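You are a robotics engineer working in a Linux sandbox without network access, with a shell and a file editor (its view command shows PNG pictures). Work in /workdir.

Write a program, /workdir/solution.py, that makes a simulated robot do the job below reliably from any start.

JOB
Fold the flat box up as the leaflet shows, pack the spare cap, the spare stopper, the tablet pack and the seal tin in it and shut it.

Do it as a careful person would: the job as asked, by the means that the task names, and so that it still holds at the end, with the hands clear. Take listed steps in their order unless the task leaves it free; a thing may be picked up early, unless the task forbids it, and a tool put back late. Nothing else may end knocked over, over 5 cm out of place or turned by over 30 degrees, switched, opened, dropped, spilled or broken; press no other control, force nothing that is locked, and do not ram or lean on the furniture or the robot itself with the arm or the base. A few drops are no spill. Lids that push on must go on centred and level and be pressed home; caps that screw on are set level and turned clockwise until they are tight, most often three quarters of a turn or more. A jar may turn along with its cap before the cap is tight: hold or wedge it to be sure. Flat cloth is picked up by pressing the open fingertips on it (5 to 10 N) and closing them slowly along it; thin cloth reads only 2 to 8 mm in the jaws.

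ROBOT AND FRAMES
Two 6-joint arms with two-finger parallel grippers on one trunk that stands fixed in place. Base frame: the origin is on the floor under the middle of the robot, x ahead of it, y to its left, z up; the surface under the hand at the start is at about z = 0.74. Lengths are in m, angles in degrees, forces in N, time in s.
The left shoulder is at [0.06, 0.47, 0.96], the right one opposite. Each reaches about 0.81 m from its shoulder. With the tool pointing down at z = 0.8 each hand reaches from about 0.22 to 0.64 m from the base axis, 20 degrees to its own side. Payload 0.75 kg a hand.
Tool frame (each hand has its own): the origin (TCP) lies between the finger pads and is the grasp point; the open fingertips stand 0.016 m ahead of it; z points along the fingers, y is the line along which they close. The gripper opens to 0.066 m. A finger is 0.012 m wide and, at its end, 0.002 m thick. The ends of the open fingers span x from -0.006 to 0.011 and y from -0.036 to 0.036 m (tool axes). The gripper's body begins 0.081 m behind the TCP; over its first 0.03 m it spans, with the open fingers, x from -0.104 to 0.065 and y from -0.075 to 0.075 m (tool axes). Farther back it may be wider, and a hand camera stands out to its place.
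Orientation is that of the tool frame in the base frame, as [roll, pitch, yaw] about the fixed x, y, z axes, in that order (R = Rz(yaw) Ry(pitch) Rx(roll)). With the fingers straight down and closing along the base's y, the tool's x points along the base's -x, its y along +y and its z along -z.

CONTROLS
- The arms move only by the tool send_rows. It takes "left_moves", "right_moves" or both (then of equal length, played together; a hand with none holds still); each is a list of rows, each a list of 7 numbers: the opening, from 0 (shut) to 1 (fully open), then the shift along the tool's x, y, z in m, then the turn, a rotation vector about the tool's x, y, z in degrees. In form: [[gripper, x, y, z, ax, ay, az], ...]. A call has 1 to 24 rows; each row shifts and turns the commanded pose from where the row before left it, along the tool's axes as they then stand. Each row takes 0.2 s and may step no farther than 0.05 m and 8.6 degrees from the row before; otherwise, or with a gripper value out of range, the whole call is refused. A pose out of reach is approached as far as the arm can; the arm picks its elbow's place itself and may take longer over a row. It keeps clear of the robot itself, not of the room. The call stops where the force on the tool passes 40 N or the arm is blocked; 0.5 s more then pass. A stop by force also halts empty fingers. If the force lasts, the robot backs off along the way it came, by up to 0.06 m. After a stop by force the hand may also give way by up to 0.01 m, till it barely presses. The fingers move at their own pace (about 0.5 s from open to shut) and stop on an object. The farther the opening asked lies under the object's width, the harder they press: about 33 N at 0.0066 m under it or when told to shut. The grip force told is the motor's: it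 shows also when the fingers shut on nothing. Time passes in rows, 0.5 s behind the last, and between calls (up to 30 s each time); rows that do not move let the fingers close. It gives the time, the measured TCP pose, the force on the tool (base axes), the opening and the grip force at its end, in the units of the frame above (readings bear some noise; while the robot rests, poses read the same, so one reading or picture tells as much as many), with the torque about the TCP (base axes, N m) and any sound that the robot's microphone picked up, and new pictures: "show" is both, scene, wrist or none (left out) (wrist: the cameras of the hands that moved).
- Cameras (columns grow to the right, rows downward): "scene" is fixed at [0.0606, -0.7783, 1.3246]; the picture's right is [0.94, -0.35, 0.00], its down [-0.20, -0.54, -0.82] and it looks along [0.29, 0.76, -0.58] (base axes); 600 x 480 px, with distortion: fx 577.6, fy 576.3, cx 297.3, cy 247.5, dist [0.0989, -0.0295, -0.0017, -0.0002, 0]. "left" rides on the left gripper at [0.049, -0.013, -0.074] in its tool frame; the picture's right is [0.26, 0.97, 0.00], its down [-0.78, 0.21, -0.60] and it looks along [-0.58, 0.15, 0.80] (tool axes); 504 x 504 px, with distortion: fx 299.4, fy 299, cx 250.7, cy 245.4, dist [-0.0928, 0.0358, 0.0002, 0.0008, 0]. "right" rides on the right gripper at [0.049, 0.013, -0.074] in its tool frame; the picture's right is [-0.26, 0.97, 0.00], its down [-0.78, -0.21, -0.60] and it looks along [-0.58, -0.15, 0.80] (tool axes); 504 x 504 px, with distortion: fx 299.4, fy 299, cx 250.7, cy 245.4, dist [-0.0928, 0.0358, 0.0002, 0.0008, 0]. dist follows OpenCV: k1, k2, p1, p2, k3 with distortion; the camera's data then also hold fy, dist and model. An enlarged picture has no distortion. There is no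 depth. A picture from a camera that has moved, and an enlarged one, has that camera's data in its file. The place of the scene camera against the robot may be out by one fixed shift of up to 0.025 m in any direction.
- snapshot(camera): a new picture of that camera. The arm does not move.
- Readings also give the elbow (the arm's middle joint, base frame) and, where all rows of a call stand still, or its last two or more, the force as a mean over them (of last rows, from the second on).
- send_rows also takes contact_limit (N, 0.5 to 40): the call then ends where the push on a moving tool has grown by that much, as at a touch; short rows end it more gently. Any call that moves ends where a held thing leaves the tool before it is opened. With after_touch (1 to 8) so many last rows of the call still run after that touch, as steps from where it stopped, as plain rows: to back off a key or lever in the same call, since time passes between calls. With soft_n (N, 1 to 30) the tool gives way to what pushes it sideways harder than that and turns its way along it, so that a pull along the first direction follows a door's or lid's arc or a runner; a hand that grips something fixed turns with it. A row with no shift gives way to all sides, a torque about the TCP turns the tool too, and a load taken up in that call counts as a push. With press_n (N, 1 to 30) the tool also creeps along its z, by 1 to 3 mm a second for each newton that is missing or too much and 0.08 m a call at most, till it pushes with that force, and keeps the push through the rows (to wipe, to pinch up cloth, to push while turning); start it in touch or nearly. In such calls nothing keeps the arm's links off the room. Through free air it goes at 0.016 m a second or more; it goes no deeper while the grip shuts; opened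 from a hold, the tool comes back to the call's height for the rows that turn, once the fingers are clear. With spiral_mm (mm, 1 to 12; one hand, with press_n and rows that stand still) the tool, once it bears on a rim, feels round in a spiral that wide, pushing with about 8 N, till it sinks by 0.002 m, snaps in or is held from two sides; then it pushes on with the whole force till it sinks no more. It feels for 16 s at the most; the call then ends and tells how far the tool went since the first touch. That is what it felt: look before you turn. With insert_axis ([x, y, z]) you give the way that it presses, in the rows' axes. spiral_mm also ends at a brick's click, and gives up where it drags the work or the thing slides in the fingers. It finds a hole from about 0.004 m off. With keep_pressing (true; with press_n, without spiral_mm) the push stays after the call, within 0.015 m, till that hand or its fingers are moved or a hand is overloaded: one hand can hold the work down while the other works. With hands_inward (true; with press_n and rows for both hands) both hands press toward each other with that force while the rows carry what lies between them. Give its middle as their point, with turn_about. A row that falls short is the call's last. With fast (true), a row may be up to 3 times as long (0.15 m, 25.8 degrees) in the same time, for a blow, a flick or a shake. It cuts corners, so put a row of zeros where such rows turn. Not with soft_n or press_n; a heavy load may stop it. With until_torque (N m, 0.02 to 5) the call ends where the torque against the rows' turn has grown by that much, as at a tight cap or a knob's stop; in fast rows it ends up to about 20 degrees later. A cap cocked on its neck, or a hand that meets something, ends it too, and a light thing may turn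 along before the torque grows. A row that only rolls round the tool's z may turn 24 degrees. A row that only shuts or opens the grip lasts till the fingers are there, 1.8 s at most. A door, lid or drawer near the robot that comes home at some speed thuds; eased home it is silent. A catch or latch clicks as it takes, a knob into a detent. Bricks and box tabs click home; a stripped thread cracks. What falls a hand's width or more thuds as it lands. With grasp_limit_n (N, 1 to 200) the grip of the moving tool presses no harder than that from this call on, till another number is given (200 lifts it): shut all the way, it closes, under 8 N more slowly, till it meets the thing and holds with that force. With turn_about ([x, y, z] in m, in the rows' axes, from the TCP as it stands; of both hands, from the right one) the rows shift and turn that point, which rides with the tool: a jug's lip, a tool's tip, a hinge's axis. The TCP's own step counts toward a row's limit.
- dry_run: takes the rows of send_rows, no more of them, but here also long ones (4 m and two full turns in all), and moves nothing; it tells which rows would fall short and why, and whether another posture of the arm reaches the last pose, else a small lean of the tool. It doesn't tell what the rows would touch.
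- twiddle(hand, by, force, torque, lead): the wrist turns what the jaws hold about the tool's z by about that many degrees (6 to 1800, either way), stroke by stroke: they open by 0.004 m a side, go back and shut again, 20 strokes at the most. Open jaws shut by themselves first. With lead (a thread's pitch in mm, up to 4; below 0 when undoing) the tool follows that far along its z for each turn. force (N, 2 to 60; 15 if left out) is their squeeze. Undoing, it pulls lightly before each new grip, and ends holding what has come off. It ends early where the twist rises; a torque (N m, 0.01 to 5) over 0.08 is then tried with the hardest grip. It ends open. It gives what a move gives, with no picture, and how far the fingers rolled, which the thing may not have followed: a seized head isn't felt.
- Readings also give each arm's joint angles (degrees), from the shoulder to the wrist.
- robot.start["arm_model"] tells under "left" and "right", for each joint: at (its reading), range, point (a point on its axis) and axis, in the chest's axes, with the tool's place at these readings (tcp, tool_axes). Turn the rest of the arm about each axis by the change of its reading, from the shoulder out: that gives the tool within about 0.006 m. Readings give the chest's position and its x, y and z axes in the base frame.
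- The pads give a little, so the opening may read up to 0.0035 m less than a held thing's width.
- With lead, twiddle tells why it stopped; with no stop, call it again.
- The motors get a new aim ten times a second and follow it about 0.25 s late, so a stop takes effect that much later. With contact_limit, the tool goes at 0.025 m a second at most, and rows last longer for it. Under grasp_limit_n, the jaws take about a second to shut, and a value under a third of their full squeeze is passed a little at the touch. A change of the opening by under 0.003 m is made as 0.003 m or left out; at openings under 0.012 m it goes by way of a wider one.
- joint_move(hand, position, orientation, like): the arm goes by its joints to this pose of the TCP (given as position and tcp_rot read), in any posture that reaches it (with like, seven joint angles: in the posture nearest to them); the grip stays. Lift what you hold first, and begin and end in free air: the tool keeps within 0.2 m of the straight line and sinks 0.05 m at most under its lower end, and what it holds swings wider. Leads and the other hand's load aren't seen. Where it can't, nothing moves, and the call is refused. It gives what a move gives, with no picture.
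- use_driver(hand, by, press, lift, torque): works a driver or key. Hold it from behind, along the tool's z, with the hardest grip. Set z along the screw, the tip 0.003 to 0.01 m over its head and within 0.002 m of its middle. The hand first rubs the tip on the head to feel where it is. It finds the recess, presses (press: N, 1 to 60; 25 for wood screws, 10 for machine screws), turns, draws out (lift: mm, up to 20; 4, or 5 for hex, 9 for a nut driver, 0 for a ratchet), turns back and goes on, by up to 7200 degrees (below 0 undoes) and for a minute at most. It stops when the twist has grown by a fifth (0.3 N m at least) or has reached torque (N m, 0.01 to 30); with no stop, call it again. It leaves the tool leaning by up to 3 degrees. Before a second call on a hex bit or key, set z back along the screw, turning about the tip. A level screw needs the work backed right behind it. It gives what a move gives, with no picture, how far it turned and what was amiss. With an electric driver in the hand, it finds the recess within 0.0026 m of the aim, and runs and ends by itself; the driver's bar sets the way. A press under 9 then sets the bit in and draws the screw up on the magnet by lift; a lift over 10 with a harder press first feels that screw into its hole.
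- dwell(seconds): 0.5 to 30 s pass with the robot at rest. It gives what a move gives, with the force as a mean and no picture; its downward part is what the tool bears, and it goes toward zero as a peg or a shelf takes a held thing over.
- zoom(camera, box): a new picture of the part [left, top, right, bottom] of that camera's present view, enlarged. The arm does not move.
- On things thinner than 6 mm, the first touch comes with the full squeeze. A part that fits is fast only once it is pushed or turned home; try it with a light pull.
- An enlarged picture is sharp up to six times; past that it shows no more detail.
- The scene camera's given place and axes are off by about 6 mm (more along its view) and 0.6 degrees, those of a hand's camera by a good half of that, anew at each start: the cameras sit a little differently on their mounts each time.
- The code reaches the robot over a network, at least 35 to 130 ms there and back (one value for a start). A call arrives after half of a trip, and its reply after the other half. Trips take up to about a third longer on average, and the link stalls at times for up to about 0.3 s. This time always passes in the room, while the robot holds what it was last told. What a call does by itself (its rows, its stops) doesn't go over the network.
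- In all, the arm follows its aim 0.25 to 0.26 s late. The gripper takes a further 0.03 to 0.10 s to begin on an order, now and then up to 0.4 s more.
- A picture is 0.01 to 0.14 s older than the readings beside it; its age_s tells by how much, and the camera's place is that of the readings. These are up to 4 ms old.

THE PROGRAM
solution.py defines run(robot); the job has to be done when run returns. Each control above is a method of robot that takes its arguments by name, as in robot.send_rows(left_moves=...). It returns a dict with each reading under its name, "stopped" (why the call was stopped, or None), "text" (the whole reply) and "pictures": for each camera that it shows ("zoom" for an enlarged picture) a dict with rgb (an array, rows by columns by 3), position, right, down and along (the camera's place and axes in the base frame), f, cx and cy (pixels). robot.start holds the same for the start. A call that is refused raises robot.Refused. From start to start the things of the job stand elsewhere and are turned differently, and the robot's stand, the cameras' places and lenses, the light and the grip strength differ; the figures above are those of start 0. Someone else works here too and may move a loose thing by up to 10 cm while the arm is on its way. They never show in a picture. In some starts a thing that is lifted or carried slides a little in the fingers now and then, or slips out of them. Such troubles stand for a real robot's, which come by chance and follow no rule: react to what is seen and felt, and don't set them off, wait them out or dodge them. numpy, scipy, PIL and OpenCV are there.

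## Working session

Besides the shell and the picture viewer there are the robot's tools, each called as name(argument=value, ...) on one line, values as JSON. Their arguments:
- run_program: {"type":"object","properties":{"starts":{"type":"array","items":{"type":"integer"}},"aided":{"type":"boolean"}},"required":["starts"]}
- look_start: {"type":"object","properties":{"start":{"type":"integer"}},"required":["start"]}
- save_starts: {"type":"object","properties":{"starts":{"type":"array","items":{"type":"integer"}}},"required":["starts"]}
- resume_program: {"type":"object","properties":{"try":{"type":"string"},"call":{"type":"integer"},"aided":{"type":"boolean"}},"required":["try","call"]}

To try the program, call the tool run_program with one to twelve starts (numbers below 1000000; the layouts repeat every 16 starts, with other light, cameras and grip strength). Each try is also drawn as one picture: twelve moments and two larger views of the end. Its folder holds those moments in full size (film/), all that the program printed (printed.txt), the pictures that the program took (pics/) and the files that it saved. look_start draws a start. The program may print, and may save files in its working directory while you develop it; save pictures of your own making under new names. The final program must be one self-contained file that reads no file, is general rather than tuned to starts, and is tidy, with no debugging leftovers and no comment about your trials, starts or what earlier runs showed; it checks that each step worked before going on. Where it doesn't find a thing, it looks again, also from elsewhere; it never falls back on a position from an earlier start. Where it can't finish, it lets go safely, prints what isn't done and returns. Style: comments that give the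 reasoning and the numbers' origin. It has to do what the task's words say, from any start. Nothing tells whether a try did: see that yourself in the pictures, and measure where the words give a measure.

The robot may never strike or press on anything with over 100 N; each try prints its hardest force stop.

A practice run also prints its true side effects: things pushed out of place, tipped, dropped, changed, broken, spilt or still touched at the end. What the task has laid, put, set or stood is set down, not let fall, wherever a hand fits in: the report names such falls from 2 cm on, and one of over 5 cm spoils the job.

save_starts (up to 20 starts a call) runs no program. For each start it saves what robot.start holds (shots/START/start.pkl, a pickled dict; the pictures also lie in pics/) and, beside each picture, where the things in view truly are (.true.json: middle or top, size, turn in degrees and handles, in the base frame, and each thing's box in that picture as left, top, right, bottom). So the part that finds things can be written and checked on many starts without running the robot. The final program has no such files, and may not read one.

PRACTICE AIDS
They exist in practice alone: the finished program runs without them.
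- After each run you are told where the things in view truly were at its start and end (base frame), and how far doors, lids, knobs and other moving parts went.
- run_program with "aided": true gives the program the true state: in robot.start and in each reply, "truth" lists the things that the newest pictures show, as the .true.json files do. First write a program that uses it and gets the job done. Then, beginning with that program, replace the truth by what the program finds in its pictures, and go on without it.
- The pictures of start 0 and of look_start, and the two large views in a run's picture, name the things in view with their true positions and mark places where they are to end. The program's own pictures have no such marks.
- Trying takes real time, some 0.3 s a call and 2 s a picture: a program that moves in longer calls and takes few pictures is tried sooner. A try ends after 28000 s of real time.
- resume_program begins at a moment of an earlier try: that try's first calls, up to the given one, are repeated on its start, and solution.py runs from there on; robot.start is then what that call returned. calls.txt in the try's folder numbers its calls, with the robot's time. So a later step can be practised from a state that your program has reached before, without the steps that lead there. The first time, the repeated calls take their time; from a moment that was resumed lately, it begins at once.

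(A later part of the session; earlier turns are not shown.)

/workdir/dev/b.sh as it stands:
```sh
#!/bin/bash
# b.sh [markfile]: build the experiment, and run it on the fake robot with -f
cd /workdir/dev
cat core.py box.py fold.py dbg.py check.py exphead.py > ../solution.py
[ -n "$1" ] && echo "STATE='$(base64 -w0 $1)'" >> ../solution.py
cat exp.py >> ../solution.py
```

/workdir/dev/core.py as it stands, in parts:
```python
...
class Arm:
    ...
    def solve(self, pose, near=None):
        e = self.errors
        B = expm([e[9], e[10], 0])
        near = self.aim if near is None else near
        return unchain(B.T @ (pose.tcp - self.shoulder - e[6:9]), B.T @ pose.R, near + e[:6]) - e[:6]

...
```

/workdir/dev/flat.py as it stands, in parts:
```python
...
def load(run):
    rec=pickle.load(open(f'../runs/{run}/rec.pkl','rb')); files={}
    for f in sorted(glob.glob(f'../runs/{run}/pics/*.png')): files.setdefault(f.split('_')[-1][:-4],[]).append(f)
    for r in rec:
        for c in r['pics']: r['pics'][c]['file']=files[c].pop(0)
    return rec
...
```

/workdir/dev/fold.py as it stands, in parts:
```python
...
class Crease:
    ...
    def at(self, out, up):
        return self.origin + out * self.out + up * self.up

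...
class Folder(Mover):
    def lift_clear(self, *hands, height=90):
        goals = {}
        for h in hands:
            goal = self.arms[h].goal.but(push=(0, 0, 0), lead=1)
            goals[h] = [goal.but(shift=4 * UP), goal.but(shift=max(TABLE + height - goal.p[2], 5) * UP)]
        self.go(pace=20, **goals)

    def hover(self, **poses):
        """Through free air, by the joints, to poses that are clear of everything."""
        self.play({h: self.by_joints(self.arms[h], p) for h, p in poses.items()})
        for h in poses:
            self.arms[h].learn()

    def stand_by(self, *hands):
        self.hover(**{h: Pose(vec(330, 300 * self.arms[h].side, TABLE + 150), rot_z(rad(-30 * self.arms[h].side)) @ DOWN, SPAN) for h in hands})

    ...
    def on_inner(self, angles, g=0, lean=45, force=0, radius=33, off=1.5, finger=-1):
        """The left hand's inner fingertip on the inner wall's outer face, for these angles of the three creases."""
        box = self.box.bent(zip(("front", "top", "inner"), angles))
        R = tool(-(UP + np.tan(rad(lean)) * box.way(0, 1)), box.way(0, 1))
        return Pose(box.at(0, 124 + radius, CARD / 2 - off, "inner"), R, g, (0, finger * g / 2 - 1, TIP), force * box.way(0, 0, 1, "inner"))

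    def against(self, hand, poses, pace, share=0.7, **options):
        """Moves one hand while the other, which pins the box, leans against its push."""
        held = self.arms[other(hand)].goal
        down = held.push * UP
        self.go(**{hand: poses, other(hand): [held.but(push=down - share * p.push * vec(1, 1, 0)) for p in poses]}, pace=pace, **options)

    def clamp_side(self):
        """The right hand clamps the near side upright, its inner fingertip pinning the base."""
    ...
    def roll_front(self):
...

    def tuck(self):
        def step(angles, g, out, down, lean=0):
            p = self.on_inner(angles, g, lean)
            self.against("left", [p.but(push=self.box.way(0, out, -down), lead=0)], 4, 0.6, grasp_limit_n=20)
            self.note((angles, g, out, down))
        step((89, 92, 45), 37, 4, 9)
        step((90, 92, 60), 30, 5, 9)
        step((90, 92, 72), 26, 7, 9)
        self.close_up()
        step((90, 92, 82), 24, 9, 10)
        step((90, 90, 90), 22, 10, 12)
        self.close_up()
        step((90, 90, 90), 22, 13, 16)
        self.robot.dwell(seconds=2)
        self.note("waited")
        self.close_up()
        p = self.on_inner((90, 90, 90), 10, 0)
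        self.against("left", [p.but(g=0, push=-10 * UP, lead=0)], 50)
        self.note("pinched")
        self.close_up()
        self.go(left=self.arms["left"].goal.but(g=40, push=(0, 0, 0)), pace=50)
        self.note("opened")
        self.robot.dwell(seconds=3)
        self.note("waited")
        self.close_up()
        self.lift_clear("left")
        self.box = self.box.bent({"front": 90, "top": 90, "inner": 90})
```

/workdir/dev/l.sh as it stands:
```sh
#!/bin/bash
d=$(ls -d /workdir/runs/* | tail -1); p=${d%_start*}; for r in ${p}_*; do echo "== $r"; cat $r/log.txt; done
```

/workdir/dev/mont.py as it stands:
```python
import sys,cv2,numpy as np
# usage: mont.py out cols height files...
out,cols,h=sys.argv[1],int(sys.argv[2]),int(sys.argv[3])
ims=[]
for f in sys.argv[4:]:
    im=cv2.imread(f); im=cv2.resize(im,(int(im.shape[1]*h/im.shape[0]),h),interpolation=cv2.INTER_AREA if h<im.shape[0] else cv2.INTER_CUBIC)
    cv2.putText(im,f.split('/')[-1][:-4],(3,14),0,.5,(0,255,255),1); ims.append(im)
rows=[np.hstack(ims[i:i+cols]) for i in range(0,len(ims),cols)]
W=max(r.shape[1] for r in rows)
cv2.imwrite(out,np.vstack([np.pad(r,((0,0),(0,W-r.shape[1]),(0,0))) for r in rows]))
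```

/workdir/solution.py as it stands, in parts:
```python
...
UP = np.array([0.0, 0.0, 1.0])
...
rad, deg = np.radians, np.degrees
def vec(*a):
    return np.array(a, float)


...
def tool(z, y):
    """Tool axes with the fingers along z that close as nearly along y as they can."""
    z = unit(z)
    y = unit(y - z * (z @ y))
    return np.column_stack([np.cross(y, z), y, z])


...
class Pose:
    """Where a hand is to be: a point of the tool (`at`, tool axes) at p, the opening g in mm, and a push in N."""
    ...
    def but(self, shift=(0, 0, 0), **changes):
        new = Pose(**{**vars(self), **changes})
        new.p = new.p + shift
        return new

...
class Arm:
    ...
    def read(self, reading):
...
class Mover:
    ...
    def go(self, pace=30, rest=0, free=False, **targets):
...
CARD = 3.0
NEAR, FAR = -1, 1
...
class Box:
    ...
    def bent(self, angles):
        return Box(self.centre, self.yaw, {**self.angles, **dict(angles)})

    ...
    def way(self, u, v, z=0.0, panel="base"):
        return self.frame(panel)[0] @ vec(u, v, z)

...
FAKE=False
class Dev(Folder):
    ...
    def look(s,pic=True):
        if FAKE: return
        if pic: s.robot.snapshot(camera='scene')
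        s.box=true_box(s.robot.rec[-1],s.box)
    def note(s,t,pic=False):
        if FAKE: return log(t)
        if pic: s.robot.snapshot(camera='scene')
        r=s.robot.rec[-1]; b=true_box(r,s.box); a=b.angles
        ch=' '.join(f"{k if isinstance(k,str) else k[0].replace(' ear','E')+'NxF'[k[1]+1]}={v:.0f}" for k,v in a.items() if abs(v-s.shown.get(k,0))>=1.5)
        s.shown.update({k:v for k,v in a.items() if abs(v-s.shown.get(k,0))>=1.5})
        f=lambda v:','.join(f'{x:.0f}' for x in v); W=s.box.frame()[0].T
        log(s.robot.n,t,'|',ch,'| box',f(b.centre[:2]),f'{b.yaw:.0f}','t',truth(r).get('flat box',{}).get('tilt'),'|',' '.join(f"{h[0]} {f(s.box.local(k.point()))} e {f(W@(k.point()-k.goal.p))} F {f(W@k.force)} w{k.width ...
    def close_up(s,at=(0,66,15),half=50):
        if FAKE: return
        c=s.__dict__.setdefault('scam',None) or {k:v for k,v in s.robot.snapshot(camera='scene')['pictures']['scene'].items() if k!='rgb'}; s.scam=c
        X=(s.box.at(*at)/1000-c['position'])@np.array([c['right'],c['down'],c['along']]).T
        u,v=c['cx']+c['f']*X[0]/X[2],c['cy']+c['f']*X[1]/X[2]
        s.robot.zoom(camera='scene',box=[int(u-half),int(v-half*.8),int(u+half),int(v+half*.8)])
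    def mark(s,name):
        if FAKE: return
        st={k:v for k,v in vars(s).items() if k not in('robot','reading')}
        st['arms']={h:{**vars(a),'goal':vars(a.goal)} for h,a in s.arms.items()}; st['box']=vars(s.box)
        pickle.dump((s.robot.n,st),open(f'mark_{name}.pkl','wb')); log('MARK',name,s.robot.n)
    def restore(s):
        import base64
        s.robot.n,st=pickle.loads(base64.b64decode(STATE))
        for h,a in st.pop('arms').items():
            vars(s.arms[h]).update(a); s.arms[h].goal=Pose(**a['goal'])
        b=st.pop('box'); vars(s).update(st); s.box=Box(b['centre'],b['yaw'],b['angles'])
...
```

```bash
cd /workdir/dev; cat check.py fake.py flat.py; ./l.sh; ls ../runs/028_start4 ../runs/028_start4/pics; ls ../start0/pics
```

```text
# ---- development only: clearances
from scipy.spatial import cKDTree
def _blk(a,b,step=7):
    # a,b: (x0,x1,y0,y1,z) sections
    n=int(abs(b[4]-a[4])/step)+2; out=[]
    for t in np.linspace(0,1,n):
        s=np.array(a)*(1-t)+np.array(b)*t
        X,Y=np.meshgrid(np.linspace(s[0],s[1],int((s[1]-s[0])/step)+2),np.linspace(s[2],s[3],int((s[3]-s[2])/step)+2))
        m=np.ones(X.shape,bool)
        if 0<t<1: m[1:-1,1:-1]=False
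        out.append(np.c_[X[m],Y[m],np.full(m.sum(),s[4])])
    return np.vstack(out)
_FING=np.vstack([_blk((-6,6,0,2,16),(-28,29,5,26,-45),5),_blk((-20,20,6,29,-45),(-20,20,8,29,-80))])
_PARTS={'rail':_blk((-19,19,-77,77,-78),(-19,19,-77,77,-101)),'cam':_blk((20,66,-25,25,-77),(20,66,-25,25,-100)),
 'd405':np.vstack([_blk((-106,-100,-21,21,-100),(-116,-62,-21,21,-123)),_blk((-116,-38,-21,21,-123),(-80,-38,-21,21,-145))]),
 'motor':_blk((-38,28,-28,28,-101),(-38,28,-28,28,-140)),'wrist':_blk((-32,32,-32,32,-140),(-32,32,-32,32,-230),12)}
def cloud(arm,q,g):
    p,R=arm.true(q); f=_FING+[0,g/2,0]
    parts={'finger':np.vstack([f,f*[1,-1,1]]),**_PARTS}
    P=[p+v@R.T for v in parts.values()]; N=[k for k,v in parts.items() for _ in range(len(v))]
    depth=np.concatenate([16-v[:,2] for v in parts.values()])
    pl=chain(q)[2]+arm.shoulder; d=unit(pl[4]-pl[2]); e1=unit(np.cross(d,UP)); e2=np.cross(d,e1)
    fore=np.array([pl[2]+d*s+30*(np.cos(a)*e1+np.sin(a)*e2) for s in range(0,301,20) for a in np.arange(0,6.28,.785)])
    return np.vstack(P+[fore]),np.array(N+['fore']*len(fore)),np.r_[depth,[300]*len(fore)]
_RECT={'base':(-91.5,91.5,-74,74),'front':(-92,92,74,117),'top':(-88,88,117,124),'inner':(-86,86,124,167),'back':(-91,91,-117,-74),'lid':(-87,87,-255,-117),'flap':(-78,78,-289,-255)}
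for _s in(NEAR,FAR):
    for _k,_r in{'side':(91.5,133,-71,71),'front ear':(93.6,129,71,126),'back ear':(93.6,129,-121,-71),'wing':(87,121,-242,-140)}.items():
        _RECT[_k,_s]=(*sorted((_s*_r[0],_s*_r[1])),*_r[2:])
def clearances(m,state,box=None):
    out={}; C={h:cloud(m.arms[h],*state[h]) for h in HANDS}
    d,i=cKDTree(C['left'][0]).query(C['right'][0],distance_upper_bound=60); k=d.argmin()
    if d[k]<60: out['hands']=(d[k],C['left'][1][i[k]]+'-'+C['right'][1][k])
    for h in HANDS:
        P,N,D=C[h]; far=D>45
        k=np.where(far,P[:,2],1e9).argmin(); out[h[0]+' table']=(P[k,2]-740,N[k])
        d=np.hypot(np.maximum(P[:,0]-185,0),np.maximum(P[:,2]-835,0)); k=d.argmin(); out[h[0]+' platform']=(d[k],N[k])
        if box is not None:
            for name,(a,b,c,e) in _RECT.items():
                R,t=box.frame(name)
                if abs(R[2,2])>.99 and (t+R@[(a+b)/2,(c+e)/2,0])[2]<745: continue
                Q=(P-t)@R; d=np.linalg.norm(np.maximum(np.maximum([a,c,0]-Q,Q-[b,e,3]),0),axis=1); d[D<40]=99; k=d.argmin()
                out[h[0]+' '+str(name)]=(d[k],N[k])
    return out
def check_paths(m,paths,limit=12):
    n=max(len(p) for p in paths.values()); worst={}; reach={}
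    for i in sorted({*range(0,n,3),n-1}):
        st={h:(a.aim,a.goal.g) for h,a in m.arms.items()}
        for h,p in paths.items():
            q,pose=p[max(min((i+1)*len(p)//n,len(p))-1,0)]; st[h]=(q,pose.g)
            if deg(q[2])<30: reach[h+' elbow']=min(reach.get(h+' elbow',99),round(deg(q[2])))
            if abs(deg(q[4]))<15: reach[h+' wrist']=min(reach.get(h+' wrist',99),round(abs(deg(q[4]))))
        for k,v in clearances(m,st,getattr(m,'box',None)).items():
            if v[0]<worst.get(k,(limit*(1.7 if k=='hands' else 1),))[0]: worst[k]=v
    return ' '.join([f'{k}:{v[0]:.0f}({v[1]})' for k,v in worst.items()]+[f'{k}:{v}' for k,v in reach.items()])
import sys,pickle,importlib.util,os
os.chdir('/tmp'); sys.path.insert(0,'/workdir')
import solution as S
class R:
    n=0
    start=pickle.load(open('/workdir/shots/4/start.pkl','rb')); Refused=Exception
    def dwell(s,**k): return s.start
    snapshot=zoom=dwell
x,y,yaw=map(float,sys.argv[1:4]) if len(sys.argv)>3 else (441,5,7)
S.FAKE=S.Box((x,y),yaw); S.log=lambda t,*a:print(t,*a) if a or 'Trace' in str(t) else 0
S.run(R())
from lib0 import *
import glob
from scipy.ndimage import map_coordinates
HALF=[(0,165.2),(33,165.2),(34,168.4),(65,168.4),(66,165.2),(85,165.2),(87.7,117.5),(92,117.5),None,(93.6,120),(93.6,126.5),(121,126.5),(131,107),(131,71.5),(133,71.5),(133,-71.5),(131.3,-71.5),(131.3,-101.5),(121.3,-121),(95,-121),None,(99,-128.5),(106,-136),(112.5,-146),(121.2,-161.5),(121.2,-234.8),(88,-248),(87.5,-255.5),(82,-255.5),(70,-289),(0,-289)]
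def samples(step=4):
    P=[];N=[];I=[]
    for sg in(1,-1):
        for i,(a,b) in enumerate(zip(HALF,HALF[1:])):
            if a is None or b is None: continue
            a=np.array(a,float);b=np.array(b,float);L=np.linalg.norm(b-a)
            if L<8: continue
            d=(b-a)/L
            for t in np.arange(3,L-2.9,step): P.append((a+d*t)*[sg,1]);N.append(np.array([-d[1],d[0]])*[sg,1]);I.append(i)
    P=np.array(P);N=np.array(N)
    return np.c_[P,np.full(len(P),3)]/1000,np.c_[N,np.zeros(len(P))],np.array(I)
SP,SN,SI=samples()
def moved(c,x):
    R=Rot.from_rotvec(x[3:]).as_matrix(); d=dict(c); d['position']=np.array(c['position'])+x[:3]
    for k in('right','down','along'): d[k]=R@np.array(c[k])
    return d
def cardness(im):
    from scipy.ndimage import gaussian_filter1d
    a=np.log((im[...,0]+1)/(im[...,2]+1)); h=gaussian_filter1d(np.histogram(a[im.mean(2)>55],np.arange(-.6,.8,.01))[0].astype(float),2)
    return (a-(-.595+.01*(h[:55]+h[83:138]).argmax()))/.83
def fitcam(c,rgb,F,ranges=(80,60,45,45,30,20,12,8,5,4,4)):
    im=cv2.GaussianBlur(rgb.astype('f4'),(0,0),.8); G=im[...,0]-.5*im[...,2]; hue=cardness(im)
    P=F.c+SP@F.R.T;N=SN@F.R.T; x=np.zeros(6); H,W=G.shape
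    for rg in ranges:
        cc=moved(c,x); u=project(cc,P); X=(P-cc['position'])@np.array([cc['right'],cc['down'],cc['along']]).T
        t=project(cc,P+.001*np.cross(N,[0,0,1]))-u; n=np.c_[t[:,1],-t[:,0]]; n/=np.linalg.norm(n,axis=1)[:,None]
        n*=np.sign(((project(cc,P+.001*N)-u)*n).sum(1))[:,None]
        ok=(X[:,2]>.02)&(np.hypot(X[:,0],X[:,1])<1.3*X[:,2])&(u[:,0]>8)&(u[:,0]<W-8)&(u[:,1]>8)&(u[:,1]<H-8)
        s=np.arange(-rg,rg+.01,.5); 
        def prof(A,o): 
            Q=u[:,None]+n[:,None]*(s+o)[None,:,None]; return map_coordinates(A,[Q[...,1],Q[...,0]],order=1,mode='nearest')
        w=np.clip(c['f']*.003/np.maximum(X[:,2],.02),2,12)
        g=prof(G,-.7)-prof(G,.7)
        Q=u[:,None]+n[:,None]*(s[None,:]+w[:,None]+2)[...,None]; ho=map_coordinates(hue,[Q[...,1],Q[...,0]],order=1,mode='nearest')
        g=g*((prof(hue,-3)>.75)&(ho<.22))
        k=(g*(1-.3*np.abs(s)/rg)).argmax(1); i=np.arange(len(k)); ok&=(g[i,k]>6)&(k>0)&(k<len(s)-1); k=np.clip(k,1,len(s)-2)
        a,b_,c_=g[i,k-1],g[i,k],g[i,k+1]; r=s[k]+.25*np.clip((a-c_)/(a-2*b_+c_-1e-6),-1,1)
        if ok.sum()<20: return None
        J=np.stack([((project(moved(c,x+e*1e-5),P)-u)*n).sum(1)/1e-5 for e in np.eye(6)],1)[ok]; r=r[ok]
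        pr=1/np.array([.01]*3+[.06]*3)**2; dx=np.zeros(6)
        for it in range(8):
            e=r-J@dx; sc=max(rg/8,.5); w=1/(1+(e/sc)**2)/sc**2
            A=J.T@(J*w[:,None])+np.diag(pr); dx=np.linalg.solve(A,J.T@(w*r)-pr*x)
        x=x+dx
    return dict(x=x,cam=moved(c,x),A=A,n=int(ok.sum()),res=np.median(np.abs(e)),e=e,idx=np.where(ok)[0],nn=n[ok],depth=X[ok,2],inl=(np.abs(e)<1.5).mean())
def load(run):
    rec=pickle.load(open(f'../runs/{run}/rec.pkl','rb')); files={}
    for f in sorted(glob.glob(f'../runs/{run}/pics/*.png')): files.setdefault(f.split('_')[-1][:-4],[]).append(f)
    for r in rec:
        for c in r['pics']: r['pics'][c]['file']=files[c].pop(0)
    return rec
def rgb(c): return cv2.imread(c['file'])[...,::-1]
if __name__=='__main__':
    poses=pickle.load(open('poses.pkl','rb')); out=[]
    for run,st in(('006_start4',4),('006_start10',10)):
        c,U,V=poses[st];F=Frame(c,np.degrees(np.arctan2(U[1],U[0])))
        for i,r in enumerate(load(run)):
            if i==0: continue
            for h,c in r['pics'].items():
                f=fitcam(c,rgb(c),F)
                if f: 
                    f.update(h=h,r=r,run=run,c=c,F=F); out.append(f)
                    R=rpy(r[h+'_tcp_rot']); tp=np.array(r[h+'_position'])+R[:,2]*.016; dR=Rot.from_rotvec(f['x'][3:]).as_matrix()
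                    d=f['cam']['position']+dR@(tp-c['position'])-tp
                    if len(out)%1000==0 or f['inl']<.85: print(run[-2:],h[0],f['n'],round(f['res'],2),round(f['inl'],2),'tip',(d*1000).round(1),'rot',np.degrees(f['x'][3:]).round(1),'tool',np.degrees(R.T@f['x'][3:]).round(1))
    pickle.dump(out,open('cal.pkl','wb'))
== /workdir/runs/028_start4
132 start |  | box 403,42 5 t 0 | l 0,42,28 e 0,5,-2 F -7,7,6 w44 r -89,-14,3 e -6,-1,-2 F -1,-0,21 w2
133 ((89, 92, 45), 37, 4, 9) | front=87 top=79 inner=67 frontEF=89 | box 403,42 5 t 0 | l -0,49,22 e -0,5,-0 F -6,5,7 w38 r -89,-14,3 e -6,-1,-2 F -2,-0,20 w2
134 ((90, 92, 60), 30, 5, 9) | inner=74 | box 403,42 5 t 0 | l -0,52,19 e -0,1,3 F 1,-5,8 w31 r -89,-14,3 e -6,-1,-2 F -3,-1,20 w2
135 ((90, 92, 72), 26, 7, 9) | top=81 inner=86 sideF=88 | box 404,42 5 t 0 | l -0,58,14 e -0,1,1 F 5,-12,6 w27 r -89,-14,3 e -6,-1,-2 F 2,6,22 w2
138 ((90, 92, 82), 24, 9, 10) |  | box 403,44 6 t 0 | l -1,60,13 e -1,-2,2 F 7,-17,8 w26 r -88,-14,3 e -5,-1,-2 F -2,4,18 w2
139 ((90, 90, 90), 22, 10, 12) |  | box 403,46 8 t 0 | l -2,62,13 e -2,-4,2 F 6,-19,8 w24 r -88,-14,3 e -5,-1,-2 F -4,3,18 w2
141 ((90, 90, 90), 22, 13, 16) |  | box 403,47 8 t 0 | l -3,64,13 e -3,-2,1 F 2,-18,12 w25 r -88,-14,3 e -5,-1,-2 F -3,6,17 w2
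142 waited | inner=88 | box 403,47 8 t 0 | l -3,64,13 e -3,-2,1 F 2,-18,12 w25 r -88,-14,3 e -5,-1,-2 F -3,6,17 w2
144 pinched | front=90 top=69 inner=109 | box 403,49 9 t 0 | l -3,71,12 e -3,5,1 F -6,9,10 w10 r -87,-14,3 e -4,-1,-2 F 2,2,21 w2
146 opened | front=86 top=64 inner=81 | box 404,49 9 t 0 | l -2,64,13 e -2,-2,2 F -3,2,-1 w40 r -87,-14,3 e -4,-1,-2 F 4,4,20 w2
147 waited |  | box 404,49 9 t 0 | l -2,64,13 e -2,-2,2 F -3,2,-1 w40 r -87,-14,3 e -4,-1,-2 F 4,4,20 w2
   STOP 149 stopped in row 5 (left hand): the force on the tool passed its limit at 40 N (the readings are from after the 
../runs/028_start4:
calls.txt
film
film.png
log.txt
pics
printed.txt
rec.pkl
solution.py

../runs/028_start4/pics:
172_scene.json
172_scene.png
176_scene.json
176_scene.png
177_zoom.json
177_zoom.png
180_zoom.json
180_zoom.png
183_zoom.json
183_zoom.png
185_zoom.json
185_zoom.png
188_zoom.json
188_zoom.png
000_left.json
000_left.png
000_right.json
000_right.png
000_scene.json
000_scene.png
```

```bash
cd /workdir/dev; python mont.py /tmp/m.png 3 420 ../runs/028_start4/pics/17[7]_zoom.png ../runs/028_start4/pics/18*_zoom.png ../runs/028_start4/pics/172_scene.png
```

```text
(no output)
```

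View /tmp/m.png

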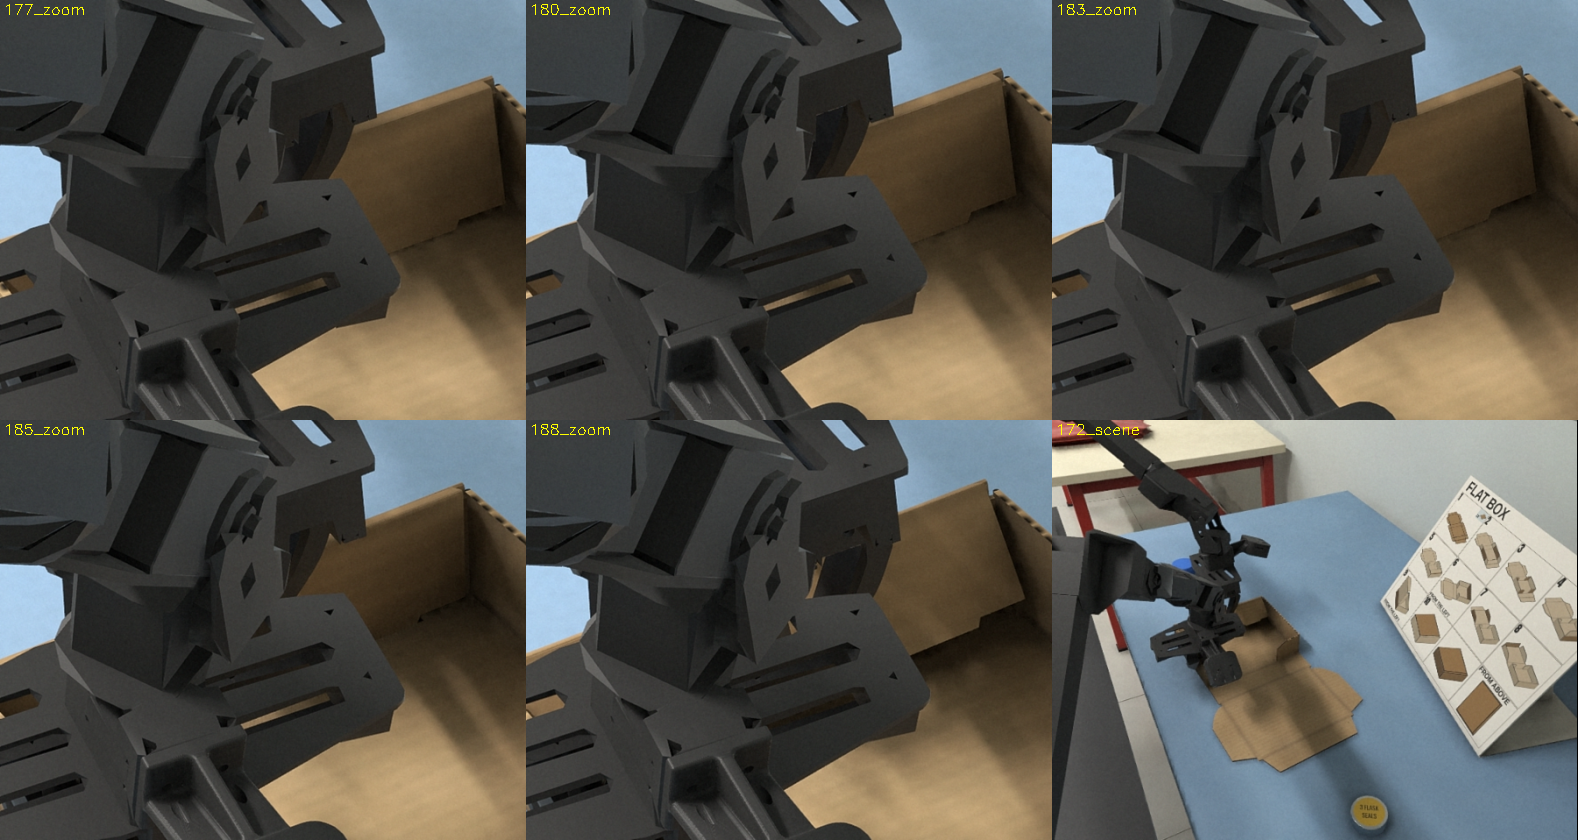

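```bash
cd /workdir/dev; python - <<'E'
import re
s=open('fold.py').read()
s=s.replace('return Pose(box.at(0, 124 + radius, CARD / 2 - off, "inner")','return Pose(box.at(25, 124 + radius, CARD / 2 - off, "inner")')
i=s.index('    def tuck(self):')
s=s[:i]+'''    def tuck(self):
        def step(angles, g, out, down, lean=0):
            p = self.on_inner(angles, g, lean)
            self.against("left", [p.but(push=self.box.way(0, out, -down), lead=0)], 4, 0.6, grasp_limit_n=12)
            self.note((angles, g, out, down))
        step((89, 92, 45), 37, 4, 8)
        step((90, 92, 60), 30, 4, 8)
        pinch = Pose(self.box.at(25, 70.5, 17), self.arms["left"].goal.R, 0, push=-4 * UP, lead=0)
        self.against("left", [pinch.but(g=22), pinch], 50, grasp_limit_n=14)
        self.note("pinched")
        held = self.arms["right"].goal
        self.go(right=[held.but(g=44, push=(0, 0, 0))], pace=10)
        self.go(right=[held.but(g=44, push=(0, 0, 0), shift=self.box.way(10, 0, 60))], pace=15)
        self.note("unclamped")
        z = -(UP + np.tan(rad(40)) * self.box.way(-0.35, -0.94))
        R = tool(z, self.box.way(1, 0))
        R = min((R, R * vec(-1, -1, 1)), key=lambda R: R[2, 0])
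        press = Pose(self.box.at(-62, 67, 48), R, 14)
        self.go(right=press.but(shift=20 * UP), pace=20, free=True)
        self.go(right=press, pace=6)
        self.note("on top")
        for f in (8, 16, 24):
            self.go(right=press.but(push=-f * UP, lead=0), pace=6)
            self.note(f)
        self.close_up()
        self.go(left=pinch.but(g=30, push=(0, 0, 0)), pace=50)
        self.note("opened")
        self.go(right=press.but(shift=30 * UP), pace=10)
        self.note("released")
        self.close_up()
        self.lift_clear("left", "right")
        self.box = self.box.bent({"front": 90, "top": 90, "inner": 90})
'''
open('fold.py','w').write(s)
E
cat > exp.py <<'E'
def main(robot):
    m=Dev(robot)
    if not FAKE: m.restore()
    else: m.box=m.box.bent({**{(k,s):85 for k in('side','front ear','back ear') for s in(NEAR,FAR)}}); m.stand_by('left','right')
    m.look(); m.note('start')
    m.clamp_side(); m.roll_front()
    m.stand_by('left','right'); m.note('end',True); m.mark('latched')
E
./b.sh; python fake.py 403 45 4; grep -n "main" -A12 ../runs/027_start4/solution.py | tail -12; head -5 ../runs/027_start4/log.txt
```

```text
   CLEAR clamp_side 523 r ('side', -1):11(finger)
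   CLEAR clamp_side 525 r ('side', -1):0(finger)
   CLEAR roll_front 531 r ('side', -1):0(finger)
   CLEAR roll_front 532 r ('side', -1):0(finger)
   CLEAR roll_front 533 r ('side', -1):0(finger)
   CLEAR against 514 r ('side', -1):0(finger)
   CLEAR against 514 r ('side', -1):0(finger)
   CLEAR against 514 r ('side', -1):0(finger)
   CLEAR against 514 r ('side', -1):0(finger)
   CLEAR against 514 r ('side', -1):0(finger)
   CLEAR against 514 r ('side', -1):0(finger)
   CLEAR roll_front 545 r ('side', -1):0(finger)
   CLEAR roll_front 548 r ('side', -1):0(finger) l table:10(finger)
   CLEAR against 514 r ('side', -1):0(finger)
   CLEAR against 514 r ('side', -1):0(finger)
   CLEAR against 514 r ('side', -1):0(finger)
   CLEAR against 514 r ('side', -1):0(finger)
   CLEAR against 514 r ('side', -1):0(finger)
   CLEAR against 514 r ('side', -1):0(finger)
   CLEAR tuck 569 r ('side', -1):0(finger)
   CLEAR tuck 576 hands:2(cam-finger)
   CLEAR tuck 577 hands:3(cam-finger)
   CLEAR tuck 580 hands:3(cam-finger)
   CLEAR tuck 580 hands:3(cam-finger)
   CLEAR tuck 580 hands:3(cam-finger)
   CLEAR tuck 583 hands:3(cam-finger)
   CLEAR tuck 585 hands:3(cam-finger)
   CLEAR lift_clear 354 hands:4(cam-finger)
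671-    ang=dict(old.angles) if old else {}
672-    ang.update({TN[n]:t['now'] for n,t in T.items() if n in TN})
673-    return Box(vec(*b['centre'])*1000,b['yaw']%360-180,ang) if b else old.bent(ang)
--
714:def main(robot):
715-    m=Dev(robot); m.restore(); m.look(); m.note('start')
716-    m.clamp_side(); m.look(False)
717-    m.roll_front(); m.look(False)
718-    m.stand_by('left')
719-    m.go(right=m.arms['right'].goal.but(g=24,push=(0,0,0)),pace=50)
720-    m.lift_clear('right'); m.stand_by('right'); m.note('end',True)
721-    m.mark('front')
112 start |  | box 407,41 5 t 0 | l -52,263,150 e 2,-1,0 F 6,-6,-1 w65 r -107,-334,151 e -0,-1,1 F 2,1,-1 w66
115 pressed |  | box 407,41 5 t 0 | l -54,265,151 e 0,0,1 F 4,-4,-1 w65 r -87,-13,3 e -0,-1,-2 F 3,4,18 w43
116 clamped | sideN=92 | box 402,40 5 t 0 | l -54,265,151 e 0,0,1 F 3,-3,-2 w65 r -95,-14,3 e -8,-2,-2 F -6,-8,22 w2
119 under |  | box 402,40 5 t 0 | l 1,158,1 e 1,0,-0 F -5,4,4 w35 r -89,-13,3 e -7,-2,-2 F -5,-6,22 w2
120 ((25, 22, 13), 45, 3) | front=29 top=22 inner=6 | box 403,41 5 t 0 | l 0,134,54 e 0,-2,2 F 1,2,-8 w36 r -89,-13,3 e -7,-2,-2 F -8,-11,22 w2
```

```bash
cd /workdir/dev; sed -i 's/box.at(25, 124/box.at(38, 124/; s/self.box.at(25, 70.5, 17)/self.box.at(38, 70.5, 17)/; s/self.box.at(-62, 67, 48), R, 14/self.box.at(-66, 67, 48), R, 10/; s/np.tan(rad(40)) \* self.box.way(-0.35, -0.94)/np.tan(rad(42)) * self.box.way(-0.45, -0.9)/' fold.py; ./b.sh; python fake.py 403 45 4 | grep -v "r ('side', -1):0(finger)$"; ./b.sh ../runs/025_start4/mark_inner.pkl
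```

```text
   CLEAR clamp_side 523 r ('side', -1):11(finger)
   CLEAR roll_front 548 r ('side', -1):0(finger) l table:10(finger)
   CLEAR tuck 576 right wrist:13
   CLEAR tuck 577 right wrist:10
   CLEAR tuck 580 right wrist:10
   CLEAR tuck 580 right wrist:10
   CLEAR tuck 580 right wrist:10
   CLEAR tuck 585 right wrist:11
   CLEAR lift_clear 354 right wrist:14
```

resume_program(try="runs/025_start4", call=111, aided=true)

```text
start 4: the program ran to its end; ended at 349 s after 39 calls; force stops 0; side effects: none; picture: runs/029_start4/film.png
truly, at the start (base frame, m): flat box middle [0.441, 0.005, 0.741], turned -173.0 degrees; spare cap middle [0.39, 0.353, 0.752], turned 129.0 degrees; flat box inside top [0.442, 0.003, 0.743], turned -173.0 degrees; spare stopper middle [0.501, 0.221, 0.753], turned 144.0 degrees; tablet pack middle [0.339, -0.312, 0.75], turned -94.0 degrees; seal tin middle [0.435, -0.375, 0.749], turned -31.0 degrees; flat box wall top middle [0.426, 0.125, 0.741], turned to -0.0 degrees (shut 90.0, open 0.0); flat box inner wall middle [0.423, 0.149, 0.741], turned to 0.0 degrees (shut 90.0, open 0.0); flat box front wall middle [0.429, 0.1, 0.741], turned to -0.0 degrees (shut 90.0, open 0.0); flat box right front ear middle [0.317, 0.088, 0.741], turned to -0.0 degrees (shut 90.0, open 0.0); flat box right back ear middle [0.341, -0.103, 0.741], turned to 0.0 degrees (shut 90.0, open 0.0); flat box left front ear middle [0.541, 0.116, 0.741], turned to -0.0 degrees (shut 90.0, open 0.0); flat box right side middle [0.329, -0.009, 0.741], turned to 0.0 degrees (shut 90.0, open 0.0); flat box right lid wing middle [0.363, -0.195, 0.741], turned to 0.0 degrees (shut 90.0, open 0.0); flat box back wall middle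 [0.453, -0.09, 0.741], turned to -0.0 degrees (shut 90.0, open 0.0); flat box left side middle [0.554, 0.019, 0.741], turned to 0.0 degrees (shut 90.0, open 0.0)
truly, at the end (base frame, m): flat box middle [0.405, 0.043, 0.741], turned -176.0 degrees; spare cap middle [0.39, 0.353, 0.752], turned 129.0 degrees; flat box inside top [0.406, 0.041, 0.743], turned -176.0 degrees; spare stopper middle [0.481, 0.42, 0.753], turned 143.0 degrees; tablet pack middle [0.329, -0.44, 0.75], turned -94.0 degrees; seal tin middle [0.435, -0.375, 0.749], turned -31.0 degrees; flat box lid flap middle [0.427, -0.229, 0.742], turned to 0.2 degrees (shut 90.0, open 0.0); flat box wall top middle [0.398, 0.143, 0.779], turned to 43.7 degrees (shut 90.0, open 0.0); flat box right lid wing middle [0.317, -0.154, 0.742], turned to 0.2 degrees (shut 90.0, open 0.0); flat box inner wall middle [0.399, 0.123, 0.789], turned to 64.3 degrees (shut 90.0, open 0.0); flat box right front ear middle [0.33, 0.11, 0.769], turned to 85.4 degrees (shut 90.0, open 0.0); flat box front wall middle [0.399, 0.13, 0.759], turned to 51.7 degrees (shut 90.0, open 0.0); flat box lid middle [0.42, -0.143, 0.742], turned to -0.1 degrees (shut 90.0, open 0.0); flat box left front ear middle [0.469, 0.121, 0.768], turned to 84.0 degrees (shut 90.0, open 0.0); flat box right back ear middle [0.338, -0.035, 0.768], turned to 87.2 degrees (shut 90.0, open 0.0); flat box left lid wing middle [0.523, -0.138, 0.742], turned to 0.1 degrees (shut 90.0, open 0.0)
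truly, parts that move: flat box wall top turns from 90 (shut) to 0 (open) degrees: -0 at the start, -0 to 80.4 on the way, 43.7 at the end; flat box inner wall turns from 90 (shut) to 0 (open) degrees: 0 at the start, -0.6 to 110.2 on the way, 64.3 at the end; flat box front wall turns from 90 (shut) to 0 (open) degrees: -0 at the start, -0 to 90.6 on the way, 51.7 at the end; flat box right front ear turns from 90 (shut) to 0 (open) degrees: -0 at the start, -0 to 90.1 on the way, 85.4 at the end; flat box right back ear turns from 90 (shut) to 0 (open) degrees: 0 at the start, 0 to 87.4 on the way, 87.2 at the end; flat box left front ear turns from 90 (shut) to 0 (open) degrees: -0 at the start, -0 to 113.7 on the way, 84 at the end; flat box right side turns from 90 (shut) to 0 (open) degrees: 0 at the start, 0 to 92.1 on the way, 82.9 at the end; flat box right lid wing turns from 90 (shut) to 0 (open) degrees: 0 at the start, 0 to 0.2 on the way, 0.2 at the end
```

```bash
cd /workdir/dev; ./l.sh
```

```text
== /workdir/runs/029_start4
112 start |  | box 407,41 5 t 0 | l -52,263,150 e 2,-1,0 F 6,-6,-1 w65 r -107,-334,151 e -0,-1,1 F 2,1,-1 w66
115 pressed |  | box 407,41 5 t 0 | l -54,265,151 e 0,0,1 F 4,-4,-1 w65 r -88,-14,3 e -1,-2,-2 F 2,3,16 w44
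116 clamped | sideN=92 | box 402,40 5 t 0 | l -54,265,151 e 0,0,1 F 3,-3,-2 w65 r -95,-15,3 e -8,-3,-2 F -8,-10,23 w2
119 under |  | box 402,41 5 t 0 | l 39,159,1 e 1,1,-0 F -6,3,4 w35 r -94,-14,3 e -7,-2,-2 F -7,-7,24 w2
120 ((25, 22, 13), 45, 3) | front=28 top=23 inner=6 | box 403,41 5 t 1 | l 39,135,54 e 1,-1,2 F 1,1,-8 w36 r -94,-14,3 e -7,-2,-2 F -7,-9,22 w2
121 ((55, 22, 13), 35, 3) | front=56 frontEN=89 | box 403,41 5 t 0 | l 39,102,77 e 1,0,1 F -5,6,-2 w36 r -93,-14,3 e -6,-2,-2 F -0,-3,22 w2
122 ((88, 24, 14), 30, 4) | front=91 frontEF=96 | box 403,41 5 t 0 | l 36,54,79 e -2,-1,0 F -7,10,2 w36 r -93,-14,3 e -6,-2,-2 F -1,-2,22 w2
123 ((89, 55, 18), 30, 6) | top=56 inner=12 frontEN=90 sideF=76 frontEF=109 | box 403,41 5 t 0 | l 36,37,61 e -2,-1,1 F -5,6,8 w35 r -93,-13,3 e -6,-1,-2 F -2,-2,21 w2
124 ((89, 75, 20), 30, 6) | top=67 inner=25 sideF=85 frontEF=114 | box 403,41 5 t 0 | l 36,34,47 e -2,-1,2 F -3,4,8 w35 r -93,-13,3 e -6,-1,-2 F -1,-1,22 w2
126 back | front=51 top=36 inner=11 sideF=78 frontEF=84 | box 404,41 5 t 0 | l 39,106,73 e 1,-1,2 F 8,-6,-4 w35 r -93,-13,3 e -6,-1,-2 F -2,-4,21 w2
129 ((88, 65, 17), 45, 15, 5) | front=91 top=60 inner=18 sideF=81 frontEF=106 | box 404,41 5 t 0 | l 39,39,54 e 1,1,-1 F -8,8,4 w45 r -90,-14,3 e -6,-1,-2 F -3,-5,20 w2
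130 ((89, 75, 20), 45, 10, 6) | top=67 inner=26 sideF=85 | box 404,41 5 t 0 | l 39,38,46 e 1,2,0 F -8,9,9 w45 r -90,-13,3 e -6,-1,-2 F 1,1,19 w2
131 ((89, 92, 28), 44, 6, 7) | top=69 inner=60 sideF=87 frontEF=94 | box 404,41 5 t 0 | l 39,44,28 e 1,5,-1 F -7,7,6 w46 r -90,-13,3 e -6,-1,-2 F -3,-1,20 w2
MARK hooked 131
132 ((89, 92, 45), 37, 4, 8) | front=87 top=79 inner=64 frontEF=89 | box 404,42 5 t 0 | l 39,49,23 e 1,5,1 F -7,4,5 w39 r -90,-13,3 e -6,-1,-2 F -6,-4,19 w2
133 ((90, 92, 60), 30, 4, 8) | inner=69 | box 404,43 6 t 0 | l 39,52,21 e 1,1,5 F -1,-2,8 w30 r -89,-13,3 e -5,-1,-2 F -5,-4,20 w2
134 pinched | inner=86 sideF=88 | box 404,43 6 t 0 | l 39,70,17 e 1,-0,-0 F 1,-1,1 w16 r -89,-13,3 e -5,-1,-2 F -4,-4,20 w2
136 unclamped | front=89 top=74 inner=97 sideN=88 | box 406,45 6 t 0 | l 41,73,17 e 3,2,-0 F 1,0,0 w14 r -78,-14,53 e -4,-2,-12 F -0,-1,-6 w44
139 on top | top=70 inner=110 | box 405,42 6 t 0 | l 40,72,17 e 2,2,-0 F 5,-6,0 w8 r -67,67,48 e -1,0,0 F -5,-8,5 w10
140 8 |  | box 405,42 6 t 0 | l 40,72,17 e 2,2,-0 F 5,-5,0 w8 r -68,66,46 e -2,-1,-2 F 2,1,4 w10
141 16 |  | box 405,42 6 t 0 | l 40,72,17 e 2,2,-0 F 4,-6,0 w8 r -69,63,40 e -3,-4,-8 F 4,6,10 w9
142 24 |  | box 405,42 6 t 0 | l 40,72,17 e 2,2,-0 F 5,-4,1 w8 r -69,63,40 e -3,-4,-8 F 3,3,19 w8
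145 opened | top=63 inner=91 | box 405,42 6 t 0 | l 38,69,18 e -0,-2,1 F -3,3,-2 w30 r -70,63,40 e -4,-4,-8 F 0,1,22 w9
146 released | front=87 top=61 inner=85 sideF=87 | box 404,46 8 t 0 | l 37,68,19 e -1,-2,2 F -3,2,-1 w30 r -67,66,75 e -1,-1,-3 F -0,0,-6 w10
150 end | front=52 top=44 inner=64 sideN=92 frontEN=85 sideF=78 frontEF=84 | box 405,43 4 t 0 | l -49,264,152 e 3,-0,2 F 7,-6,-1 w66 r -100,-333,152 e 3,-0,2 F 7,3,-1 w66
MARK latched 150
```

```bash
cd /workdir/dev; python - <<'E'
s=open('fold.py').read()
s=s.replace('''        z = -(UP + np.tan(rad(42)) * self.box.way(-0.45, -0.9))
        R = tool(z, self.box.way(1, 0))
        R = min((R, R * vec(-1, -1, 1)), key=lambda R: R[2, 0])
        press = Pose(self.box.at(-66, 67, 48), R, 10)
''','''        z = -self.box.way(-0.62, -0.3, 1)
        R = tool(z, np.cross(z, self.box.way(0, 1)))
        R = min((R, R * vec(-1, -1, 1)), key=lambda R: abs(self.arms["right"].solve(Pose(self.box.at(-60, 69, 49), R, 0))[5]))
        press = Pose(self.box.at(-60, 69, 49), R, 0)
''')
s=s.replace('''self.against("left", [pinch.but(g=22), pinch], 50, grasp_limit_n=14)
''','''self.against("left", [pinch.but(g=22), pinch], 50, grasp_limit_n=20)
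''')
open('fold.py','w').write(s)
E
cat > exp.py <<'E'
def main(robot):
    m=Dev(robot)
    if not FAKE: m.restore(); m.look(); m.note('start'); m.tuck()
    else: m.box=m.box.bent({**{(k,s):85 for k in('side','front ear','back ear') for s in(NEAR,FAR)}}); m.stand_by('left','right'); m.clamp_side(); m.roll_front()
    m.stand_by('left','right'); m.note('end',True); m.mark('latched')
E
./b.sh; python fake.py 403 45 4 | grep -v "r ('side', -1):0(finger)$"; ./b.sh ../runs/029_start4/mark_hooked.pkl
```

```text
   CLEAR clamp_side 523 r ('side', -1):11(finger)
   CLEAR roll_front 548 r ('side', -1):0(finger) l table:10(finger)
```

resume_program(try="runs/029_start4", call=131, aided=true)

```text
start 4: the program ran to its end; ended at 330 s after 6 calls; force stops 0; side effects: sp box front is still touched; sp box inner is still touched; picture: runs/030_start4/film.png
truly, at the start (base frame, m): flat box middle [0.441, 0.005, 0.741], turned -173.0 degrees; spare cap middle [0.39, 0.353, 0.752], turned 129.0 degrees; flat box inside top [0.442, 0.003, 0.743], turned -173.0 degrees; spare stopper middle [0.501, 0.221, 0.753], turned 144.0 degrees; tablet pack middle [0.339, -0.312, 0.75], turned -94.0 degrees; seal tin middle [0.435, -0.375, 0.749], turned -31.0 degrees; flat box wall top middle [0.426, 0.125, 0.741], turned to -0.0 degrees (shut 90.0, open 0.0); flat box inner wall middle [0.423, 0.149, 0.741], turned to 0.0 degrees (shut 90.0, open 0.0); flat box front wall middle [0.429, 0.1, 0.741], turned to -0.0 degrees (shut 90.0, open 0.0); flat box right front ear middle [0.317, 0.088, 0.741], turned to -0.0 degrees (shut 90.0, open 0.0); flat box right back ear middle [0.341, -0.103, 0.741], turned to 0.0 degrees (shut 90.0, open 0.0);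 flat box left front ear middle [0.541, 0.116, 0.741], turned to -0.0 degrees (shut 90.0, open 0.0); flat box right side middle [0.329, -0.009, 0.741], turned to 0.0 degrees (shut 90.0, open 0.0); flat box right lid wing middle [0.363, -0.195, 0.741], turned to 0.0 degrees (shut 90.0, open 0.0); flat box back wall middle [0.453, -0.09, 0.741], turned to -0.0 degrees (shut 90.0, open 0.0); flat box left side middle [0.554, 0.019, 0.741], turned to 0.0 degrees (shut 90.0, open 0.0)
truly, at the end (base frame, m): flat box middle [0.407, 0.043, 0.742], turned -174.0 degrees; spare cap middle [0.39, 0.353, 0.752], turned 129.0 degrees; flat box inside top [0.407, 0.041, 0.743], turned -174.0 degrees; spare stopper middle [0.481, 0.42, 0.753], turned 143.0 degrees; seal tin middle [0.435, -0.375, 0.749], turned -31.0 degrees; flat box left front ear middle [0.465, 0.12, 0.764], turned to 90.0 degrees (shut 90.0, open 0.0); flat box inner wall middle [0.4, 0.11, 0.766], turned to 110.1 degrees (shut 90.0, open 0.0); flat box wall top middle [0.4, 0.113, 0.786], turned to 69.9 degrees (shut 90.0, open 0.0); flat box front wall middle [0.4, 0.117, 0.763], turned to 90.0 degrees (shut 90.0, open 0.0); flat box right side middle [0.315, 0.034, 0.764], turned to 88.0 degrees (shut 90.0, open 0.0); flat box right back ear middle [0.347, -0.035, 0.764], turned to 87.3 degrees (shut 90.0, open 0.0); flat box left side middle [0.499, 0.052, 0.764], turned to 88.0 degrees (shut 90.0, open 0.0); flat box right front ear middle [0.335, 0.107, 0.764], turned to 89.9 degrees (shut 90.0, open 0.0); flat box back wall middle [0.417, -0.053, 0.742], turned to -0.4 degrees (shut 90.0, open 0.0); flat box left back ear middle [0.482, -0.024, 0.764], turned to 82.1 degrees (shut 90.0, open 0.0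); flat box right lid wing middle [0.323, -0.155, 0.742], turned to 0.1 degrees (shut 90.0, open 0.0)
truly, parts that move: flat box wall top turns from 90 (shut) to 0 (open) degrees: -0 at the start, -0 to 80.7 on the way, 69.9 at the end; flat box inner wall turns from 90 (shut) to 0 (open) degrees: 0 at the start, -0.6 to 110.1 on the way, 110.1 at the end; flat box front wall turns from 90 (shut) to 0 (open) degrees: -0 at the start, -0 to 90.6 on the way, 90 at the end; flat box right front ear turns from 90 (shut) to 0 (open) degrees: -0 at the start, -0 to 90.1 on the way, 89.9 at the end; flat box right back ear turns from 90 (shut) to 0 (open) degrees: 0 at the start, 0 to 87.4 on the way, 87.3 at the end; flat box left front ear turns from 90 (shut) to 0 (open) degrees: -0 at the start, -0 to 113.7 on the way, 90 at the end; flat box right side turns from 90 (shut) to 0 (open) degrees: 0 at the start, 0 to 92.1 on the way, 88 at the end; flat box right lid wing turns from 90 (shut) to 0 (open) degrees: 0 at the start, 0 to 0.1 on the way, 0.1 at the end
```

```bash
cd /workdir/dev; ./l.sh
```

```text
== /workdir/runs/030_start4
132 start |  | box 404,41 5 t 0 | l 39,44,28 e 1,5,-1 F -7,7,6 w46 r -90,-13,3 e -6,-1,-2 F -3,-1,20 w2
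133 ((89, 92, 45), 37, 4, 8) | front=87 top=79 inner=63 frontEF=89 | box 404,42 5 t 0 | l 39,49,23 e 1,5,1 F -7,5,6 w39 r -90,-13,3 e -6,-1,-2 F -7,-4,20 w2
134 ((90, 92, 60), 30, 4, 8) | inner=68 | box 404,43 6 t 0 | l 39,52,21 e 1,1,5 F 0,-2,8 w30 r -89,-13,3 e -5,-1,-2 F -6,-4,19 w2
135 pinched | front=89 top=81 inner=85 sideF=88 | box 404,43 6 t 0 | l 39,70,17 e 1,-1,0 F 4,-6,2 w16 r -89,-13,3 e -5,-1,-2 F -4,-3,21 w2
137 unclamped | top=69 inner=109 sideN=88 | box 407,43 6 t 0 | l 42,72,18 e 4,2,1 F 5,-4,1 w9 r -78,-14,54 e -4,-2,-11 F 0,1,-7 w44
ll last):
  File "solution.py", line 678, in run
    try: main(robot)
         ~~~~^^^^^^^
  File "solution.py", line 739, in main
    if not FAKE: m.restore(); m.look(); m.note('start'); m.tuck()
                                                         ~~~~~~^^
  File "solution.py", line 576, in tuck
    self.go(right=press.but(shift=20 * UP), pace=20, free=True)
    ~~~~~~~^^^^^^^^^^^^^^^^^^^^^^^^^^^^^^^^^^^^^^^^^^^^^^^^^^^^
  File "solution.py", line 263, in go
    paths = {h: self.straight(self.arms[h], t if isinstance(t, list) else [t], pace) for h, t in targets.items()}
                ~~~~~~~~~~~~~^^^^^^^^^^^^^^^^^^^^^^^^^^^^^^^^^^^^^^^^^^^^^^^^^^^^^^^
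  File "solution.py", line 216, in straight
    raise Trouble(f"the {arm.name} arm does not reach {step.p.round()} {deg(q).round()}")
<run_path>.Trouble: the right arm does not reach [334.  49. 806.] [ 58.  38.  87.  27.  28. 172.]
```

```bash
cd /workdir/dev; python - <<'E'
s=open('fold.py').read()
s=s.replace('''        self.go(right=press.but(shift=20 * UP), pace=20, free=True)
''','''        self.hover(right=press.but(shift=self.box.way(-60, -60, 60)))
        self.go(right=press.but(shift=20 * UP), pace=20, free=True)
''')
open('fold.py','w').write(s)
E
./b.sh; python fake.py 403 45 4 | grep -v "r ('side', -1):0(finger)$"; ./b.sh ../runs/029_start4/mark_hooked.pkl; python - <<'E'
import pickle,numpy as np
r=pickle.load(open('../runs/030_start4/rec.pkl','rb'))[-1]; print(r['right_joint angles'],r['right_tcp_rot'])
E
```

```text
   CLEAR clamp_side 523 r ('side', -1):11(finger)
   CLEAR roll_front 548 r ('side', -1):0(finger) l table:10(finger)
   CLEAR lift_clear 354 hands:15(cam-rail)
[56.3, 42.1, 0.0, 77.3, 17.1, 49.5, 127.7] [-178.5, -17.7, 98.4]
```

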